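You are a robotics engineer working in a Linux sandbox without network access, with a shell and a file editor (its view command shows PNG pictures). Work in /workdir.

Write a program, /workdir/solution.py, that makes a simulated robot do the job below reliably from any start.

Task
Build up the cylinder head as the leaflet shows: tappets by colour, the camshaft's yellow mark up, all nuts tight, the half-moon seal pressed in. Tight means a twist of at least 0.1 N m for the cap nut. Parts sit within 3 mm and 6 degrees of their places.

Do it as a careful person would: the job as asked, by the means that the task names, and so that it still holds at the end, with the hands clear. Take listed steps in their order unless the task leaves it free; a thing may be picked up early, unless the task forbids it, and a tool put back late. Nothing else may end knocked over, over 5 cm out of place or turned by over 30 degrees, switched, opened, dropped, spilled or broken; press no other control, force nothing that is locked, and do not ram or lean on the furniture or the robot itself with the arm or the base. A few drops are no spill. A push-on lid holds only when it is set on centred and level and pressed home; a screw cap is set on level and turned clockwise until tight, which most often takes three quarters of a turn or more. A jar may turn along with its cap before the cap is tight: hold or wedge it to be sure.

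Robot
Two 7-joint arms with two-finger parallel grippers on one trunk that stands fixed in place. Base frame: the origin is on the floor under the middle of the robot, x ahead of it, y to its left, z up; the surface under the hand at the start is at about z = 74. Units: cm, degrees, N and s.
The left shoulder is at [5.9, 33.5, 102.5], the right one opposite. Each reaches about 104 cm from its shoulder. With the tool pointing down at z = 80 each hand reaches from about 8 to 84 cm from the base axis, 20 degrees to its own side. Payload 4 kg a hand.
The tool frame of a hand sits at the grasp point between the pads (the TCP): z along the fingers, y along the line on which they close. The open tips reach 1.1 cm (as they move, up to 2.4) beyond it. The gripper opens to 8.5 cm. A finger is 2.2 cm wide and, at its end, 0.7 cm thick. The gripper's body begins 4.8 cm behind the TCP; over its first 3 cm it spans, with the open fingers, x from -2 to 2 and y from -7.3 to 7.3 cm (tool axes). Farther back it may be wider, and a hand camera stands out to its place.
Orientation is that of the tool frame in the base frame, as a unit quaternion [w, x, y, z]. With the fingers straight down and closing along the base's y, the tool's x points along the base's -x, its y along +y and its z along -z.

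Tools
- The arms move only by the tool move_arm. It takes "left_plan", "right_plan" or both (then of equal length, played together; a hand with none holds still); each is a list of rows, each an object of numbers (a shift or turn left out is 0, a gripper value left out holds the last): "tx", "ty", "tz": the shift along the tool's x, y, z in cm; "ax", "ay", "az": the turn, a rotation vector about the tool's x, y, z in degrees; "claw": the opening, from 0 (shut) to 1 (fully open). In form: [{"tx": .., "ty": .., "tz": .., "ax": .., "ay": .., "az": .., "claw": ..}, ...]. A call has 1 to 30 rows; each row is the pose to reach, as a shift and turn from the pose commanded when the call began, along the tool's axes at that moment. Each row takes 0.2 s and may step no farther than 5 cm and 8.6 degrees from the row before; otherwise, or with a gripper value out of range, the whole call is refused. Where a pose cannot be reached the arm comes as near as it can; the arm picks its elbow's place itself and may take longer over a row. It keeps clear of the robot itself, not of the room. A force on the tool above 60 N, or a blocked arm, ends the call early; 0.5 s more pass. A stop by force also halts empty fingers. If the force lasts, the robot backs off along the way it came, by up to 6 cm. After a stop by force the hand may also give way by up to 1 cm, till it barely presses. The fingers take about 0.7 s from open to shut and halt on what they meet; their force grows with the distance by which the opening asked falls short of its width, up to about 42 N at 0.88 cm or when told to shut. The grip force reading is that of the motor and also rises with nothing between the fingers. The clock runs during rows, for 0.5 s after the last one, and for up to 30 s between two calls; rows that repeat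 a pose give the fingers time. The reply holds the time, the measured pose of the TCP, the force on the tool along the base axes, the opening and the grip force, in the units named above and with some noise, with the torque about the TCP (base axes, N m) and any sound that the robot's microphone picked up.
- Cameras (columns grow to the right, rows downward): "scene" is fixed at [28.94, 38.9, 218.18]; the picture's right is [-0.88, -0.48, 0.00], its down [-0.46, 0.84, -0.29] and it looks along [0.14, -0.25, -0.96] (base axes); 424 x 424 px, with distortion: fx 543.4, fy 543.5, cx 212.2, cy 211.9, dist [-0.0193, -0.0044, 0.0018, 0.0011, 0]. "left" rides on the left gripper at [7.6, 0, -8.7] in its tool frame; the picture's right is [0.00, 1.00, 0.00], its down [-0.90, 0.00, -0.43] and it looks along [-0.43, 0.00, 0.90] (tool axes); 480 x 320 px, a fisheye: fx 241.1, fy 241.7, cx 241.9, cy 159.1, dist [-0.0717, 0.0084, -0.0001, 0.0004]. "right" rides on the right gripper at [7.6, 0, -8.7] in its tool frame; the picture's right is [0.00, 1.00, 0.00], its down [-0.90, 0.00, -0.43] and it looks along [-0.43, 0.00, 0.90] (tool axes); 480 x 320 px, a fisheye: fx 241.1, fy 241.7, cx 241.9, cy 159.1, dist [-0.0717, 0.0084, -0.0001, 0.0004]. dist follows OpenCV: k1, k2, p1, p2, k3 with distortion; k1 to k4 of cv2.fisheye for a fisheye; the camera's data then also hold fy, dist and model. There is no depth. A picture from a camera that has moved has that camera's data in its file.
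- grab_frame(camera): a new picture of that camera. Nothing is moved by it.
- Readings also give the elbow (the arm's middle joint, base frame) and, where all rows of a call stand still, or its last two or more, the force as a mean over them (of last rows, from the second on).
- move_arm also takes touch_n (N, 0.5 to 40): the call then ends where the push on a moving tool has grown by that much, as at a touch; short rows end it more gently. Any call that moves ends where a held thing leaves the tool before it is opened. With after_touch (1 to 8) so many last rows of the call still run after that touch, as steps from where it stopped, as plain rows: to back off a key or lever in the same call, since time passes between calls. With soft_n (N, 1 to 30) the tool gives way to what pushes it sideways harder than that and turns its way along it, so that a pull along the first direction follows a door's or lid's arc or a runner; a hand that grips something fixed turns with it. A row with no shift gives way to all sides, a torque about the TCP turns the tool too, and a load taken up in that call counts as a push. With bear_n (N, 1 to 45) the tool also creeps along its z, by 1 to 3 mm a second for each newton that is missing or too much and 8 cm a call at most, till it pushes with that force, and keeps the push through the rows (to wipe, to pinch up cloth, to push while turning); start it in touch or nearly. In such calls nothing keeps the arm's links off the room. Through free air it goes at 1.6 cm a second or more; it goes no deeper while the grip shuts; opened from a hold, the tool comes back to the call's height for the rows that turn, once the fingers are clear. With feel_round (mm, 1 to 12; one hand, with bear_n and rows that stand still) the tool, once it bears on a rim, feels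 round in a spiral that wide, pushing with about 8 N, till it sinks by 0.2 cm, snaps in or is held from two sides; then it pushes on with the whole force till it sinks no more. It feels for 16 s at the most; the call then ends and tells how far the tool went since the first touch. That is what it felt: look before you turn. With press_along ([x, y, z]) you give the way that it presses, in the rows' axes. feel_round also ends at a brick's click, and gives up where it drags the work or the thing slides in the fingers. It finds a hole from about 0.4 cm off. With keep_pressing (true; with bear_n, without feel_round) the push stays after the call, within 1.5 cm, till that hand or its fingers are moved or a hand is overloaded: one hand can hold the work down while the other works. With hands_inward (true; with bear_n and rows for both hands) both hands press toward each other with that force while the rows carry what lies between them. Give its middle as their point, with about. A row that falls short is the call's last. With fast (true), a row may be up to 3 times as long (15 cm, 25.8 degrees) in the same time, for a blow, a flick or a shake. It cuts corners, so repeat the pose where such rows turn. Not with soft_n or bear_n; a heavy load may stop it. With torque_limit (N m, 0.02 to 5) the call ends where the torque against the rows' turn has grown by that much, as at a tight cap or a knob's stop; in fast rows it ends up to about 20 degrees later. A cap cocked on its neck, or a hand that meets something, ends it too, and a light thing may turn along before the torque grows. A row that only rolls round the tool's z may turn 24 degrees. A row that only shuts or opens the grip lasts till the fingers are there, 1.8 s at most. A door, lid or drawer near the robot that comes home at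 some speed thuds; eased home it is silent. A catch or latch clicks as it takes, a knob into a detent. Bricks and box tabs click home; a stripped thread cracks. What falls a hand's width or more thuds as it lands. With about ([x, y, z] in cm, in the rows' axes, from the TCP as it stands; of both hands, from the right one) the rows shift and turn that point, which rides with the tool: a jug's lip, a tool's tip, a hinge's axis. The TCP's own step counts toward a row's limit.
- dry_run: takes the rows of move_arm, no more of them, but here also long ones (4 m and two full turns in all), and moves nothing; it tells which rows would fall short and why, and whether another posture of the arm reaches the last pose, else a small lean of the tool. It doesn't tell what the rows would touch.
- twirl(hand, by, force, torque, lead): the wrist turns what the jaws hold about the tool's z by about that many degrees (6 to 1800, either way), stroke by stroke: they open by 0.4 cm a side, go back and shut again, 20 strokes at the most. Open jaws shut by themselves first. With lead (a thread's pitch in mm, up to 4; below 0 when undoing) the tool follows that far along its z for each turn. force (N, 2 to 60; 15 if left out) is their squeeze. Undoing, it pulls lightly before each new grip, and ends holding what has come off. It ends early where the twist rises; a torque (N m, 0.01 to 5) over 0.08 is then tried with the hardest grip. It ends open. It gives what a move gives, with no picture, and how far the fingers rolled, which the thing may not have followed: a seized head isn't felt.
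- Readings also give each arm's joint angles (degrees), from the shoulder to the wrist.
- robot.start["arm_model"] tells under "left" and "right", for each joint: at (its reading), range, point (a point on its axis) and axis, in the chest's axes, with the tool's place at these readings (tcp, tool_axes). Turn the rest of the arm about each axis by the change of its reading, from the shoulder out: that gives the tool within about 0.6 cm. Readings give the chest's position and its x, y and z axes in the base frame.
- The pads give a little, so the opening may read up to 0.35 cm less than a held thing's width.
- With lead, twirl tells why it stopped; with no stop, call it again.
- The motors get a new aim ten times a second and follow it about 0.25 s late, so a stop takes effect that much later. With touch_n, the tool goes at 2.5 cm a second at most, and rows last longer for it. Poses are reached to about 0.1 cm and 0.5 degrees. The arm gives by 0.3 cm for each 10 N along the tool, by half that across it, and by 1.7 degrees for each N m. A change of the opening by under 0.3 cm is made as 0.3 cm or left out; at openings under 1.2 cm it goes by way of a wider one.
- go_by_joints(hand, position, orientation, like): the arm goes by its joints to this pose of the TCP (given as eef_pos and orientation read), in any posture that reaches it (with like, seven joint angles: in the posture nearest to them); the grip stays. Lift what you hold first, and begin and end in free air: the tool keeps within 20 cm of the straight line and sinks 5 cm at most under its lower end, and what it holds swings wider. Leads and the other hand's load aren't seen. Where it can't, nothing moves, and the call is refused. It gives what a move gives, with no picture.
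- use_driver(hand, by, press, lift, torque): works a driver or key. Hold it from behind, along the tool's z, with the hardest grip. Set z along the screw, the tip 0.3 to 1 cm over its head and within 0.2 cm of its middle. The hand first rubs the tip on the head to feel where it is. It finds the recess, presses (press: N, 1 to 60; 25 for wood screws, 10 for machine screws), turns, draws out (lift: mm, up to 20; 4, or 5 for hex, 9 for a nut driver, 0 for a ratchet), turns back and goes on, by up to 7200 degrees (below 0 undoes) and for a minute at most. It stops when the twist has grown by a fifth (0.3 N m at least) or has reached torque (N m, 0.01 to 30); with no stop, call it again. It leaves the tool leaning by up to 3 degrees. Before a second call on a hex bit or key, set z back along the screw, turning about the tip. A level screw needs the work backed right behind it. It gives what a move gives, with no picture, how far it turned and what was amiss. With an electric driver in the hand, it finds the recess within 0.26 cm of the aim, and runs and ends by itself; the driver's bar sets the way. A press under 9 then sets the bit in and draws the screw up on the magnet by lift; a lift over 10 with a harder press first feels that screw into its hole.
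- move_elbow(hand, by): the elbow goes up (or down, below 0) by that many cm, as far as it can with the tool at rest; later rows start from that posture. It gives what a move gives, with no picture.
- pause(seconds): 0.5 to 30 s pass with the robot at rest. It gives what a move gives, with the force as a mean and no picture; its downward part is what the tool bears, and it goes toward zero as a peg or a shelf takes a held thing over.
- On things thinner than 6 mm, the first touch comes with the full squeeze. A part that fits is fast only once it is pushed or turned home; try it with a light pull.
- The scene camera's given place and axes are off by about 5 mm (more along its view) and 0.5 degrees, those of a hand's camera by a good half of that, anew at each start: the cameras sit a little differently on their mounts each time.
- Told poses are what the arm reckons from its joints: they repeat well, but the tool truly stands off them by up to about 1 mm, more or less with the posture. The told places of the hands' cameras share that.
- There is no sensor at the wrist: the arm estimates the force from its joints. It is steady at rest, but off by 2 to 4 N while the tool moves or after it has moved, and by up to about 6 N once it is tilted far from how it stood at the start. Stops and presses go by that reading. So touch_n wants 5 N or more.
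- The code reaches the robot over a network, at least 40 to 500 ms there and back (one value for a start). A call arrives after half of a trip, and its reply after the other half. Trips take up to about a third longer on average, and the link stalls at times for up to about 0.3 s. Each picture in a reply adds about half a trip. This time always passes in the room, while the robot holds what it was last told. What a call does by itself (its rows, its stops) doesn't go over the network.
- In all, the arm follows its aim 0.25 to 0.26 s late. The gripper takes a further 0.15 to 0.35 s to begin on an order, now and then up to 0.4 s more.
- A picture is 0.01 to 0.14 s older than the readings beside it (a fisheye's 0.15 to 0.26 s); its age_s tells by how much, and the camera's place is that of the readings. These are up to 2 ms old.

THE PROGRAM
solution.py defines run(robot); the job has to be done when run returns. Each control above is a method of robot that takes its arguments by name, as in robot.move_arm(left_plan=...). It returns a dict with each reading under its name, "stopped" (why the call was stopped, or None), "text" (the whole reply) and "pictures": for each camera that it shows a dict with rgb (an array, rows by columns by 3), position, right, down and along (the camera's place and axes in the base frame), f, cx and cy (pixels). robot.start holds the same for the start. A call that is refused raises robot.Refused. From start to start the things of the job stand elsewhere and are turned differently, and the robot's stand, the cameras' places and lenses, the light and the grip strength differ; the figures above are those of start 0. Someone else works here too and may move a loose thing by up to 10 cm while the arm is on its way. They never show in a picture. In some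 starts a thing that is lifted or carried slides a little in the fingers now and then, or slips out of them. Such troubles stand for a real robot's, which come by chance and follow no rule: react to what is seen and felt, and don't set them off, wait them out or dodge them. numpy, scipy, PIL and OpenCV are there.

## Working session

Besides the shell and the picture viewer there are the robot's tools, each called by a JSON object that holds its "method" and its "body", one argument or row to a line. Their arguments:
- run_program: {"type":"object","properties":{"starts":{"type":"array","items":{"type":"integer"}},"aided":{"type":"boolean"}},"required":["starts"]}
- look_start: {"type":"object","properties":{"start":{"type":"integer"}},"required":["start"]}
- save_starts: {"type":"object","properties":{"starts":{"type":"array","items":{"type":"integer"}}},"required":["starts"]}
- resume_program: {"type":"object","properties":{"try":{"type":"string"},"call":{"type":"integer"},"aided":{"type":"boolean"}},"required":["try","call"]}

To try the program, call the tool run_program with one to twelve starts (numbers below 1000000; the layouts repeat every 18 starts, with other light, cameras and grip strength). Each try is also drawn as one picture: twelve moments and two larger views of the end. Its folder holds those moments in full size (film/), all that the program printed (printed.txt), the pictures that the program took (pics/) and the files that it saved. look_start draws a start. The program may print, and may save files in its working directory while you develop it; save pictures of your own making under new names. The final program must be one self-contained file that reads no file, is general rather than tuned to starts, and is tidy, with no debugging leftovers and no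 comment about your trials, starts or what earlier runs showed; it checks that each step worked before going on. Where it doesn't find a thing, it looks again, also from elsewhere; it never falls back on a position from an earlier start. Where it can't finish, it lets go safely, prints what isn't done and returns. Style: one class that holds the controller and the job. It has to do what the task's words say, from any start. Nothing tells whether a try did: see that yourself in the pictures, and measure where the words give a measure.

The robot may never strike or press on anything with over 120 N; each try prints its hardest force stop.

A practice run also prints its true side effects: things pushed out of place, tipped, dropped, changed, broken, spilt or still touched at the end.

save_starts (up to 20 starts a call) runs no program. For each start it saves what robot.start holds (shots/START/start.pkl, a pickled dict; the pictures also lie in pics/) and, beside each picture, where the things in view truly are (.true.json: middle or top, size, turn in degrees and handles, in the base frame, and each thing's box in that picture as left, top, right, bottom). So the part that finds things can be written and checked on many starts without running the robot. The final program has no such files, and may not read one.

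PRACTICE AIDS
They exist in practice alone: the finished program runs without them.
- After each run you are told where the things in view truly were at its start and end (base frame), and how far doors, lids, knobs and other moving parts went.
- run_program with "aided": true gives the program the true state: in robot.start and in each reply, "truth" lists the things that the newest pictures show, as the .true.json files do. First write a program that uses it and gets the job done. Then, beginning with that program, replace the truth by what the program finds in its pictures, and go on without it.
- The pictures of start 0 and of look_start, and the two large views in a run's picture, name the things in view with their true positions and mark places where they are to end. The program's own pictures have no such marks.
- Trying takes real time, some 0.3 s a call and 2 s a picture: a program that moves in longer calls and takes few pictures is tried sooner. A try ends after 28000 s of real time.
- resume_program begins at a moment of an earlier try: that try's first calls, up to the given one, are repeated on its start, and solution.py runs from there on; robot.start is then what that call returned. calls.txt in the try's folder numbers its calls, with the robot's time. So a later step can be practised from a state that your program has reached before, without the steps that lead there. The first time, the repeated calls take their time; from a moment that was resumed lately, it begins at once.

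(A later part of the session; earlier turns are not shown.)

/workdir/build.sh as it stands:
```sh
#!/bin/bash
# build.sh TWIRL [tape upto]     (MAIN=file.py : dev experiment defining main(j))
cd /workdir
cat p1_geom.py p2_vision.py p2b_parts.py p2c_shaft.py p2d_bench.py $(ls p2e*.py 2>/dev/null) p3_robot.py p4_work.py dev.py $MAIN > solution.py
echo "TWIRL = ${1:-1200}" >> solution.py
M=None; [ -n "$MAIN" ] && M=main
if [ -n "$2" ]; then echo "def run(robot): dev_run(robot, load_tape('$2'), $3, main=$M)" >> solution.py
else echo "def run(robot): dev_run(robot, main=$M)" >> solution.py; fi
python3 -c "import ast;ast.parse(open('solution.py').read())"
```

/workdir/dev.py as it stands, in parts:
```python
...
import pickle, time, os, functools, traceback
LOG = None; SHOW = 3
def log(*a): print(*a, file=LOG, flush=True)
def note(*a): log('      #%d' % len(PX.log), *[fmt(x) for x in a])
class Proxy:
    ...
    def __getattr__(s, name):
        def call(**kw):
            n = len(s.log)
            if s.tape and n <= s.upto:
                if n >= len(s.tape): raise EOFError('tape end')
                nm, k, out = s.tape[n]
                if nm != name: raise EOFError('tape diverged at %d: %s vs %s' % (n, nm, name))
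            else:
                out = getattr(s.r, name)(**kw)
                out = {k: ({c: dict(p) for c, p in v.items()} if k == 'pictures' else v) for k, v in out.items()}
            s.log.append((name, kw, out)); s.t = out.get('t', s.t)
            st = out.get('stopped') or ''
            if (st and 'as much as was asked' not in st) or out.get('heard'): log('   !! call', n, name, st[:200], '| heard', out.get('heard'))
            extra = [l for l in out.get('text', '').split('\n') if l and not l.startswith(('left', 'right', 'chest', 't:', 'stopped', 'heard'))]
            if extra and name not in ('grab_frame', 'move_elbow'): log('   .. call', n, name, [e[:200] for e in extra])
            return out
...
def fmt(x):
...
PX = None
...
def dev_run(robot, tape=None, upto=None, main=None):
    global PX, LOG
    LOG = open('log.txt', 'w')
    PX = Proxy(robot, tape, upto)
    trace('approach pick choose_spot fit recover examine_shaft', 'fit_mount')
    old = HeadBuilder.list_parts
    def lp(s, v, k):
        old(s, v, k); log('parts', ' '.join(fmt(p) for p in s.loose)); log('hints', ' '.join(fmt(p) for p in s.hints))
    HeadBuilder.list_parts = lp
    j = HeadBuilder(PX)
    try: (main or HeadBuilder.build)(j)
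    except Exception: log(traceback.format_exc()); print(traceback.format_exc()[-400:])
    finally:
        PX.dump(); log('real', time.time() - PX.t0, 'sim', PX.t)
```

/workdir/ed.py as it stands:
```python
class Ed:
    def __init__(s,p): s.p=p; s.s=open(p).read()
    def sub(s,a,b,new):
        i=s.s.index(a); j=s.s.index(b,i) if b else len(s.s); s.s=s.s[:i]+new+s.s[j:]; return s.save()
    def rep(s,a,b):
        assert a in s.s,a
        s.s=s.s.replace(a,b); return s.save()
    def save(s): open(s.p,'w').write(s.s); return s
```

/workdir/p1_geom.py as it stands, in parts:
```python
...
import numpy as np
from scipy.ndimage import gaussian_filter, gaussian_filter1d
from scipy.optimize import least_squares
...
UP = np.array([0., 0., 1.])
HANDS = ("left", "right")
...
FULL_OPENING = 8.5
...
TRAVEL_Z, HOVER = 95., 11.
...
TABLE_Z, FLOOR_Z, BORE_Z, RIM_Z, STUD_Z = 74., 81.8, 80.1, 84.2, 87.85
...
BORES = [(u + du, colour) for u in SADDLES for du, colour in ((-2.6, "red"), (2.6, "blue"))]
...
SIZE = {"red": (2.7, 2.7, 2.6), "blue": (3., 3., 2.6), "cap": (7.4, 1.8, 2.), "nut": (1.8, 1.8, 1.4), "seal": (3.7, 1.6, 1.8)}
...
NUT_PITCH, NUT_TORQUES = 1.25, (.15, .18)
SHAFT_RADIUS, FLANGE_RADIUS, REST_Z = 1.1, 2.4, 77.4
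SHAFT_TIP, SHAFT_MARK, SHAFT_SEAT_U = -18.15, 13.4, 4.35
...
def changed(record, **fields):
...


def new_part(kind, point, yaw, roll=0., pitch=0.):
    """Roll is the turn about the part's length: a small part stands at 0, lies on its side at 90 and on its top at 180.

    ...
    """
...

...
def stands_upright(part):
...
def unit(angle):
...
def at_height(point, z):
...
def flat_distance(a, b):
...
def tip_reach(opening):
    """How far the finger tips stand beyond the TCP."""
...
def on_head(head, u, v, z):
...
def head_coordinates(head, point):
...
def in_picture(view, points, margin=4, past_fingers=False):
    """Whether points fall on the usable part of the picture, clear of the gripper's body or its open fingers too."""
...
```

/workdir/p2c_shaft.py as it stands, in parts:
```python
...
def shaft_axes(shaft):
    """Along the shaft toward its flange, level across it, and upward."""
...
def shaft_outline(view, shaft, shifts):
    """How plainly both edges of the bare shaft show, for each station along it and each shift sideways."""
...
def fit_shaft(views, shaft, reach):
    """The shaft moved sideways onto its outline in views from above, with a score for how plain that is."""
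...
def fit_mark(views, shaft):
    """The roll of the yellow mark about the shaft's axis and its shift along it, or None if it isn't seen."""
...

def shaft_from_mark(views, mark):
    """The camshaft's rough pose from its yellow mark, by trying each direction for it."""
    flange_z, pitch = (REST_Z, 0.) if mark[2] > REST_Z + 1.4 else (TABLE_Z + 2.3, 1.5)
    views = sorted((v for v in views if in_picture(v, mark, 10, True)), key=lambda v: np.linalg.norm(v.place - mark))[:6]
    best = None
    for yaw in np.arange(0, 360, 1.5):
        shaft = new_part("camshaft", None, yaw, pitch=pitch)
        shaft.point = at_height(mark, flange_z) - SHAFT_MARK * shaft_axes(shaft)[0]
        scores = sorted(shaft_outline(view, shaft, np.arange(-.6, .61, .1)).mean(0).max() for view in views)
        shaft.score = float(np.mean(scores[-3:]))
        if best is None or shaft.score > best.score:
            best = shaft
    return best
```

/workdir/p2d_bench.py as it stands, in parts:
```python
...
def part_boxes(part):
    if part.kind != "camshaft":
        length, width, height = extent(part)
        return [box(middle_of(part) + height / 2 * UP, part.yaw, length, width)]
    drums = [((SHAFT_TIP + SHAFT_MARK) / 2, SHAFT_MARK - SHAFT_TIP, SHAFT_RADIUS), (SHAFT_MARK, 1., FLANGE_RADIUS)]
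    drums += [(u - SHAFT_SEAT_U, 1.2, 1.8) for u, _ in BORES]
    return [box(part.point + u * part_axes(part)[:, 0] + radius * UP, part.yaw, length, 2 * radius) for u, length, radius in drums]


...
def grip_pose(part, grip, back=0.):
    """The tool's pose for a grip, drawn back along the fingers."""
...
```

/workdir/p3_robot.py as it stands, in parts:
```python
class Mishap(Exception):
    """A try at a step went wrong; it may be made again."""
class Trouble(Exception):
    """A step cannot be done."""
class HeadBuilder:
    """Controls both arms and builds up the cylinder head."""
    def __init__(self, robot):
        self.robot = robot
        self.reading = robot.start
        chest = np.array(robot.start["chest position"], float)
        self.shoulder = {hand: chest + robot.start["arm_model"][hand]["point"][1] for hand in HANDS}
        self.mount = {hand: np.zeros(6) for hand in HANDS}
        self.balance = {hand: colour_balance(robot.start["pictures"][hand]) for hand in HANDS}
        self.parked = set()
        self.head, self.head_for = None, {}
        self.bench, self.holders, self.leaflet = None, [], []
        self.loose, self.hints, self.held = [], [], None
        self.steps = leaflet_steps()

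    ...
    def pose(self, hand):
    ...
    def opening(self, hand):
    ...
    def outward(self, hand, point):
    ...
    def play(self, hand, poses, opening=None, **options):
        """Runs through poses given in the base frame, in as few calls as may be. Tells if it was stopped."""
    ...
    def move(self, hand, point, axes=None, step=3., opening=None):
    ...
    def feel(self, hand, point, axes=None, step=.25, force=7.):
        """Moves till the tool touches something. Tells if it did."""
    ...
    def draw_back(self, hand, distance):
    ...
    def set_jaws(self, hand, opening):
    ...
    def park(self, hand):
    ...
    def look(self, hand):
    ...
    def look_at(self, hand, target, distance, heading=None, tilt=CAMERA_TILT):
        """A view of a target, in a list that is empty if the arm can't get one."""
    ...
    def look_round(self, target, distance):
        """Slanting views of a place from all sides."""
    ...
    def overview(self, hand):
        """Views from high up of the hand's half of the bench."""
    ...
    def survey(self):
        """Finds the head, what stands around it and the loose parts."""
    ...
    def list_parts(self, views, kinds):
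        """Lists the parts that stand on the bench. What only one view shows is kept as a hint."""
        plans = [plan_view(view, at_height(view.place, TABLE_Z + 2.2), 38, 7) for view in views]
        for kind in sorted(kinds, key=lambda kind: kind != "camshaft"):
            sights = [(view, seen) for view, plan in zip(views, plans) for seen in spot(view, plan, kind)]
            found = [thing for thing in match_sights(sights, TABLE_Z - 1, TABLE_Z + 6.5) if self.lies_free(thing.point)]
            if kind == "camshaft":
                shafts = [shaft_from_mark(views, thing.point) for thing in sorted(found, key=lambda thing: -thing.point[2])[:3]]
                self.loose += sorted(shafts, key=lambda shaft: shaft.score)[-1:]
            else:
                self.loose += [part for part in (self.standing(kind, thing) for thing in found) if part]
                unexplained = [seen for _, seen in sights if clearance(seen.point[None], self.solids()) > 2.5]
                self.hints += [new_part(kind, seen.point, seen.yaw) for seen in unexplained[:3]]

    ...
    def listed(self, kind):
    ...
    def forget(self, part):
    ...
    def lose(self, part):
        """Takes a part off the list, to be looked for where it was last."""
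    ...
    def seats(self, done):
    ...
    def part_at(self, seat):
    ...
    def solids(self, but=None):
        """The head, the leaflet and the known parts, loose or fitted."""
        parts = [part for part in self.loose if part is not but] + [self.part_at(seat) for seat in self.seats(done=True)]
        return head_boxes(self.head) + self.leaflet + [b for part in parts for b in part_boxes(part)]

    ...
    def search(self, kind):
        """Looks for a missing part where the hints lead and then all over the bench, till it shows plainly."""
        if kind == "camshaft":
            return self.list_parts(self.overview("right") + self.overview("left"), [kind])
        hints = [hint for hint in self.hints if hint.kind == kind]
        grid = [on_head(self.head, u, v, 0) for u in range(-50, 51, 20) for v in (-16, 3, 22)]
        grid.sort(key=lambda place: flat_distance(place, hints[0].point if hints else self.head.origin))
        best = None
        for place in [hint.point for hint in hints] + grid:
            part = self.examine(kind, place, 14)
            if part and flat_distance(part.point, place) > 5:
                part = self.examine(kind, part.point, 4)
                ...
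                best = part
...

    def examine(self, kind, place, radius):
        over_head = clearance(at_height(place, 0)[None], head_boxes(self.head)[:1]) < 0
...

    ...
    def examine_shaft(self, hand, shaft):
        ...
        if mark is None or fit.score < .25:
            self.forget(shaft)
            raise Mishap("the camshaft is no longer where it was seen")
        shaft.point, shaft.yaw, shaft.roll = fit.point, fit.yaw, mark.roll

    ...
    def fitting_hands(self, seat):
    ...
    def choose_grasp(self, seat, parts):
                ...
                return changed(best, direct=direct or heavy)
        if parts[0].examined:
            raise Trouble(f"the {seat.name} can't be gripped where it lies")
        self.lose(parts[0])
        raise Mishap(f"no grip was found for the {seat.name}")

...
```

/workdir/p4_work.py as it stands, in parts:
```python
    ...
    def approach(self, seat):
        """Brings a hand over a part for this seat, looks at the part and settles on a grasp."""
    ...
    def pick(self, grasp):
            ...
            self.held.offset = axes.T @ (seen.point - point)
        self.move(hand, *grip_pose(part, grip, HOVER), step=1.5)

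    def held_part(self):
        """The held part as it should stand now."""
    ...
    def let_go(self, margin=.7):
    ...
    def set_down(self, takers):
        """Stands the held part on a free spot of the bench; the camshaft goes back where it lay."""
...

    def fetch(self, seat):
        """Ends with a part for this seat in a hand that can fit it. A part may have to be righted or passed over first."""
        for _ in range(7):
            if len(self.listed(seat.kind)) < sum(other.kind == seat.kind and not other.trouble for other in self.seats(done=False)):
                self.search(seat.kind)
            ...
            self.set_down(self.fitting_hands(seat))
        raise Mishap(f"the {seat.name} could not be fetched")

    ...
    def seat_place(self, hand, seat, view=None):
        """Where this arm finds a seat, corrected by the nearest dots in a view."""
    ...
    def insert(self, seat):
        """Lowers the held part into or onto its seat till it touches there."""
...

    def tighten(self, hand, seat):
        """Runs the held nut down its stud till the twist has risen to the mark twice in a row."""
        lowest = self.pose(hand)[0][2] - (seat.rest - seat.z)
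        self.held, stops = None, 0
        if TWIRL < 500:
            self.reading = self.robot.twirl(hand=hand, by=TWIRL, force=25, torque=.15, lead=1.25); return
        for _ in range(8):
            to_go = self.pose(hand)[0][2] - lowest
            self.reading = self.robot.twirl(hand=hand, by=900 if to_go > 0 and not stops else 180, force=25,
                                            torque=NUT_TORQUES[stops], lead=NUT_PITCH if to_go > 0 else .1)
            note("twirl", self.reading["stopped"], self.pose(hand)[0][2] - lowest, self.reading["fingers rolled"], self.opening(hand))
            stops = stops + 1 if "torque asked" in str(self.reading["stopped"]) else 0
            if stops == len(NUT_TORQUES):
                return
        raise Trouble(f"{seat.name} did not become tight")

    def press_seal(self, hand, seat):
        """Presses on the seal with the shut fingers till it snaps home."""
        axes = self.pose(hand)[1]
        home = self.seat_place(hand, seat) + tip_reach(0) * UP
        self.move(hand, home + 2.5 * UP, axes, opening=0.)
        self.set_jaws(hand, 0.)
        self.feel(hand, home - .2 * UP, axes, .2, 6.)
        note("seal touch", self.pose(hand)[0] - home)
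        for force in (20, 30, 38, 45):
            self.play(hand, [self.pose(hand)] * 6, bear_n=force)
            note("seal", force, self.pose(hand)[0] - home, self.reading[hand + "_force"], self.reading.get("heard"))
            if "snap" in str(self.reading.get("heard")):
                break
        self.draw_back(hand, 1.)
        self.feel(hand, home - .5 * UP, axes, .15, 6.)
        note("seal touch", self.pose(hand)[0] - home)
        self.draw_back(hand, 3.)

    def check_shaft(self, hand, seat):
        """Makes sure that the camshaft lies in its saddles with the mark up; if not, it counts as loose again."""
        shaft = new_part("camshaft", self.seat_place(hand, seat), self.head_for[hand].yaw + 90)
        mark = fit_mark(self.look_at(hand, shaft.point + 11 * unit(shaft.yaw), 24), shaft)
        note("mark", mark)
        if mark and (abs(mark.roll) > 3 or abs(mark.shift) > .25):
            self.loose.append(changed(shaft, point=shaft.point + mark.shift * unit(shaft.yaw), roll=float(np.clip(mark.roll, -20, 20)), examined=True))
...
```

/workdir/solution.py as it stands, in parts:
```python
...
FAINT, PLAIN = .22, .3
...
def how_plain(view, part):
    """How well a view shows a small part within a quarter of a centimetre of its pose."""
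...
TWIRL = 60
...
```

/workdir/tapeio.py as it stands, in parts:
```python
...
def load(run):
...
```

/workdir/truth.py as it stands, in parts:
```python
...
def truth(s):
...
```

```bash
cd /workdir && python3 - <<'E'
from ed import Ed
Ed('p2d_bench.py').rep('1.2, 1.8) for u, _ in BORES','1.2, 1.5) for u, _ in BORES')
c=Ed('p2c_shaft.py')
c.sub('def shaft_from_mark',None,'''def shaft_from_mark(views, mark):
    """The camshaft's rough pose from its yellow mark, by trying each direction for it, on its rest and on the bench."""
    views = sorted((v for v in views if in_picture(v, mark, 10, True)), key=lambda v: np.linalg.norm(v.place - mark))[:6]
    best = Record(score=0.)
    for (flange_z, pitch), yaw in product(((REST_Z, 0.), (TABLE_Z + 2.3, 1.5)), np.arange(0, 360, 1.5)):
        reach = np.sqrt(max(2.8 ** 2 - (mark[2] - flange_z) ** 2, 0))
        if reach > 0 and views:
            shaft, shifts = new_part("camshaft", None, yaw, pitch=pitch), np.arange(-reach, reach, .1)
            lines = [maximum_filter1d(shaft_outline(view, changed(shaft, point=at_height(mark, flange_z) - SHAFT_MARK * shaft_axes(shaft)[0]),
                                                    shifts).mean(0), 3) for view in views]
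            scores = np.sort(lines, axis=0)[-3:].mean(0)
            if scores.max() > best.score:
                along, across, _ = shaft_axes(shaft)
                best = changed(shaft, point=at_height(mark, flange_z) - SHAFT_MARK * along + shifts[scores.argmax()] * across, score=scores.max())
    return best
''')
Ed('p1_geom.py').rep('gaussian_filter, gaussian_filter1d','gaussian_filter, gaussian_filter1d, maximum_filter1d')
r=Ed('p3_robot.py')
r.rep('self.loose += sorted(shafts, key=lambda shaft: shaft.score)[-1:]','self.loose += sorted((shaft for shaft in shafts if shaft.score > .2), key=lambda shaft: shaft.score)[-1:]')
r.rep('self.loose, self.hints, self.held = [], [], None','self.loose, self.stuck, self.hints, self.held = [], [], [], None')
r.rep('parts = [part for part in self.loose if part is not but] +','parts = [part for part in self.loose + self.stuck if part is not but] +')
r.rep('''        if parts[0].examined:
''','''        if parts[0].examined:
            self.forget(parts[0])
            self.stuck.append(parts[0])
''')
r.sub('        if kind == "camshaft":\n            return self.list_parts','        grid = [','''        hints = [hint for hint in self.hints if hint.kind == kind]
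''')
r.rep('''    def examine(self, kind''','''    def search_shaft(self, seat):
        """Looks for the camshaft's mark from above, then from all sides where it was last, then in the saddles."""
        views = self.overview("right") + self.overview("left")
        self.list_parts(views, ["camshaft"])
        for hint in [hint for hint in self.hints if hint.kind == "camshaft"][:1]:
            if not self.listed("camshaft"):
                self.list_parts(views + self.look_round(at_height(hint.point + SHAFT_MARK * unit(hint.yaw), REST_Z), 30), ["camshaft"])
        if not self.listed("camshaft"):
            self.loose += filter(None, [self.shaft_in_saddles(self.fitting_hands(seat)[0], seat)])

    def shaft_in_saddles(self, hand, seat):
        """The camshaft as it lies in the head, with a roll of 180 if its mark doesn't show; None if it isn't there."""
        head, views = self.head_for[hand], []
        shaft = changed(new_part("camshaft", on_head(head, seat.u, seat.v, seat.z), head.yaw + 90), examined=True)
        for turned in (0, 40, -40):
            target = shaft.point + 11 * unit(shaft.yaw)
            views += self.look_at(hand, target, 24, self.outward(hand, target) + turned)
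            mark = fit_mark(views, shaft) if views else None
            note("mark", mark, views and fit_shaft(views, shaft, .3).score)
            if mark:
                return changed(shaft, point=shaft.point + mark.shift * unit(shaft.yaw), roll=mark.roll)
        return changed(shaft, roll=180.) if views and fit_shaft(views, shaft, .3).score > .12 else None

    def examine(self, kind''')
r.rep('''            self.forget(shaft)
            raise Mishap("the camshaft is no''','''            self.lose(shaft)
            raise Mishap("the camshaft is no''')
r.rep('shaft.point, shaft.yaw, shaft.roll = fit.point, fit.yaw, mark.roll','shaft.point, shaft.yaw, shaft.roll = fit.point, fit.yaw, float(np.clip(mark.roll, -12, 12))')
w=Ed('p4_work.py')
w.rep('''        self.move(hand, *grip_pose(part, grip, HOVER), step=1.5)
''','')
w.sub('            if len(self.listed(seat.kind)) <','        raise Mishap(f"the {seat.name} could not be fetched")','''            wanted = sum(other.kind == seat.kind and not other.trouble for other in self.seats(done=False))
            if len(self.listed(seat.kind)) < wanted:
                (self.search_shaft if seat.kind == "camshaft" else self.search)(seat)
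            if not self.listed(seat.kind):
                raise Trouble("the part was not found")
            grasp = self.approach(seat)
            self.pick(grasp)
            if grasp.direct and seat.kind != "camshaft" and self.sits_in(grasp.part, seat):
                return
            self.move(grasp.hand, *grip_pose(grasp.part, grasp.grip, HOVER), step=1.5)
            if grasp.direct:
                return self.insert(seat)
            self.set_down(self.fitting_hands(seat))
''')
w.rep('''    def fetch(self, seat):
        """Ends with a part for this seat in a hand that can fit it. A part may have to be righted or passed over first."""''','''    def sits_in(self, part, seat):
        return stands_upright(part) and flat_distance(part.point, self.part_at(seat).point) < .4 and part.point[2] < seat.rest + .3

    def bring(self, seat):
        """Ends with a hand holding a part in this seat. The part may have to be righted or passed to the other hand first."""''')
w.rep('could not be fetched','could not be brought')
w.sub('    def tighten',None,'''    def tighten(self, hand, seat):
        """Runs the held nut down its stud till the twist has risen to each of the marks. A nut that binds at once is eased back."""
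        lowest = self.pose(hand)[0][2] - (self.held_part().point[2] - seat.z)
        self.held, stops, eased = None, 0, False
        if TWIRL < 500:
            self.reading = self.robot.twirl(hand=hand, by=TWIRL, force=25, torque=.15, lead=1.25); return
        for _ in range(9):
            to_go = self.pose(hand)[0][2] - lowest
            self.reading = self.robot.twirl(hand=hand, by=180 if stops else 900, force=25, torque=NUT_TORQUES[stops],
                                            lead=NUT_PITCH if to_go > 0 else .1)
            note("twirl", self.reading["stopped"], self.pose(hand)[0][2] - lowest, self.reading["fingers rolled"], self.opening(hand))
            stops = stops + 1 if "torque asked" in str(self.reading["stopped"]) else 0
            if stops and not eased and self.pose(hand)[0][2] > lowest + .45:
                self.reading = self.robot.twirl(hand=hand, by=-120, force=25)
                stops, eased = 0, True
            if stops == len(NUT_TORQUES):
                return
        self.lose(self.part_at(seat))
        raise Mishap(f"{seat.name} did not become tight")

    def press_seal(self, hand, seat):
        """Presses on the seal with the shut fingers, harder each time, till it snaps home or lies flush."""
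        axes = self.pose(hand)[1]
        home = self.seat_place(hand, seat) + tip_reach(0) * UP
        self.move(hand, home + 2.5 * UP, axes, opening=0.)
        self.set_jaws(hand, 0.)
        for force in (25, 35, 45, 45):
            self.move(hand, home + 1.2 * UP, axes)
            self.feel(hand, home - .2 * UP, axes, .2, 6.)
            note("seal touch", self.pose(hand)[0] - home)
            self.play(hand, [self.pose(hand)] * 8, bear_n=force)
            note("seal", force, self.pose(hand)[0] - home, self.reading[hand + "_force"], self.reading.get("heard"))
            flush = self.pose(hand)[0][2] < home[2] + .1
            if flush and "snap" in str(self.reading.get("heard")):
                break
        self.draw_back(hand, 3.)
        self.set_jaws(hand, 5.)
        if not flush:
            self.lose(self.part_at(seat))
            raise Mishap("the seal did not go home")

    def true_up_shaft(self, hand, seat):
        """Lifts the camshaft and turns it, a little at a time, till it lies in its saddles with the mark up."""
        for _ in range(14):
            shaft = self.shaft_in_saddles(hand, seat)
            if shaft is None:
                break
            if abs(shaft.roll) <= 3 and abs(head_coordinates(self.head_for[hand], shaft.point)[0] - seat.u) < .25:
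                return
            self.loose.append(changed(shaft, roll=float(np.clip(shaft.roll, -20, 20))))
            self.bring(seat)
            hand = self.held.hand
            self.let_go()
            self.draw_back(hand, 3.)
        raise Mishap("the camshaft does not lie as it should")

    def check_seated(self, hand, seat):
        """Makes sure by eye that a small part is in its seat, from all sides if one view leaves a doubt."""
        part = changed(self.part_at(seat), point=self.seat_place(hand, seat))
        plainness = how_plain(self.look(hand), part)
        note("seated" if plainness > FAINT else "NOTE seated", seat.kind, plainness)
        if plainness < FAINT:
            seen = self.examine(seat.kind, part.point, 3)
            if seen is None or not self.sits_in(seen, seat):
                self.lose(part)
                raise Mishap(f"the {seat.name} is not in its place")

    def fit(self, seat):
        self.bring(seat)
        hand = self.held.hand
        if seat.kind == "nut":
            self.tighten(hand, seat)
            return self.draw_back(hand, 3.)
        self.let_go()
        self.draw_back(hand, 3.)
        if seat.kind == "camshaft":
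            return self.true_up_shaft(hand, seat)
        if seat.kind == "seal":
            self.press_seal(hand, seat)
        self.check_seated(hand, seat)

    # ------------------------------------------------------------ the job

    def recover(self):
        """Brings the hands into a safe state after a mishap: clear of the work and empty."""
        for hand in set(HANDS) - self.parked:
            if self.held is None:
                self.set_jaws(hand, min(self.opening(hand) + .5, FULL_OPENING))
            if self.pose(hand)[0][2] < 88:
                self.draw_back(hand, HOVER)
        if self.held:
            self.set_down(HANDS)

    def persist(self, action, tries):
        """Does something, and after a mishap anew. Returns why it failed in the end, or None."""
        for attempt in range(tries):
            try:
                if attempt:
                    self.recover()
                return action()
            except (Mishap, self.robot.Refused) as mishap:
                note("MISHAP", mishap)
                reason = str(mishap)
            except Trouble as trouble:
                note("MISHAP TROUBLE", trouble)
                return str(trouble)
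        return reason

    def assemble(self):
        """Takes the leaflet's steps in order, and none before the one ahead of it is complete."""
        for step in self.steps:
            for seat in sorted(step, key=lambda seat: len(self.fitting_hands(seat))):
                seat.trouble = self.persist(lambda: self.fit(seat), 8)
                seat.done = not seat.trouble
                if seat.trouble:
                    self.persist(self.recover, 2)
            if GATE and not all(seat.done for seat in step):
                return

    def build(self):
        try:
            trouble = self.persist(self.survey, 2)
            if trouble:
                print(f"The job could not be begun: {trouble}.")
            else:
                self.assemble()
        finally:
            if self.seats(done=False):
                self.persist(self.recover, 2)
            for hand in HANDS:
                self.persist(lambda: self.park(hand), 2)
            for seat in self.seats(done=False):
                print(f"Not done: {seat.name} ({seat.trouble or 'not begun'}).")
''')
d=Ed('dev.py')
d.rep('LOG = None; SHOW = 3','LOG = None; SHOW = 3; GATE = False; BUDGET = 2100')
d.rep('''            else:
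                out = getattr''','''            else:
                if time.time() - s.t0 > BUDGET + 1500 * (TWIRL > 500): raise TimeoutError('budget')
                out = getattr''')
d.rep("'approach pick choose_spot fit recover examine_shaft'","'approach pick choose_spot fit examine_shaft'")
E
cat > t8.py <<'E'
# replay the survey of tapes with the current build; compare the camshaft with the truth
import sys,os
from truth import truth
src=open('/workdir/solution.py').read(); RUNS=sys.argv[1:]; TR={r:truth(int(r.split('start')[1])%18) for r in RUNS}
os.makedirs('/tmp/rp',exist_ok=True); os.chdir('/tmp/rp'); exec(src)
LOG=open('log.txt','w')
class R: Refused=RuntimeError
for r in RUNS:
    import glob
    T=pickle.load(open(sorted(glob.glob(f'/workdir/runs/{r}/tape*.pkl'))[0],'rb')); PX=Proxy(R(),T,10**9); j=HeadBuilder(PX); t=time.time(); j.survey()
    c=[t for t in TR[r] if t['name']=='camshaft'][0]
    print(r,[fmt(p) for p in j.listed('camshaft')],fmt(np.array(c['centre'])+2.15*unit(c['yaw']+180)),c['yaw']+180,{k:len(j.listed(k)) for k in SIZE},len(j.hints),'%.0fs'%(time.time()-t))
E
./build.sh 60 && timeout 500 python3 t8.py 011_start1 011_start4 013_start6 015_start7 016_start10 016_start13
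```

```text
011_start1 ['{camshaft [35.29,1.87,77.4] yaw=100.5 score=0.47}'] [35.23,2.02,77.4] 100.0 {'red': 3, 'blue': 3, 'cap': 3, 'nut': 6, 'seal': 1} 1 9sTraceback (most recent call last):
  File "/workdir/t8.py", line 10, in <module>
    T=pickle.load(open(sorted(glob.glob(f'/workdir/runs/{r}/tape*.pkl'))[0],'rb')); PX=Proxy(R(),T,10**9); j=HeadBuilder(PX); t=time.time(); j.survey()
                                                                                                                                             ~~~~~~~~^^
  File "<string>", line 1181, in survey
  File "<string>", line 1158, in overview
  File "<string>", line 1134, in look_at
  File "<string>", line 1107, in look
  File "<string>", line 1777, in call
EOFError: tape diverged at 43: move_elbow vs pause
```

```bash
cd /workdir && python3 - <<'E'
from ed import Ed
w=Ed('p4_work.py')
w.rep('''            if len(self.listed(seat.kind)) < wanted:
                (self.search_shaft if seat.kind == "camshaft" else self.search)(seat)
''','''            if seat.kind == "camshaft" and not self.listed("camshaft"):
                self.search_shaft(seat)
            elif len(self.listed(seat.kind)) < wanted:
                self.search(seat.kind)
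''')
E
./build.sh 60 && timeout 500 python3 t8.py 015_start4 015_start7 016_start10 016_start13
```

```text
015_start4 ['{camshaft [37.34,0.24,77.4] yaw=96.0 score=0.41}'] [37.18,0.44,77.4] 96.0 {'red': 3, 'blue': 3, 'cap': 3, 'nut': 6, 'seal': 1} 0 8s
015_start7 ['{camshaft [31.59,12.35,77.4] yaw=93.0 score=0.49}'] [31.49,12.65,77.4] 93.0 {'red': 3, 'blue': 3, 'cap': 3, 'nut': 6, 'seal': 1} 1 9s
016_start10 ['{camshaft [48.7,10.17,77.4] yaw=78.0 score=0.44}'] [48.61,10.41,77.4] 79.0 {'red': 3, 'blue': 3, 'cap': 3, 'nut': 6, 'seal': 1} 3 8s
016_start13 ['{camshaft [40.1,-0.46,77.4] yaw=85.5 score=0.42}'] [39.99,-0.46,77.4] 85.0 {'red': 3, 'blue': 3, 'cap': 3, 'nut': 6, 'seal': 1} 3 10s
```

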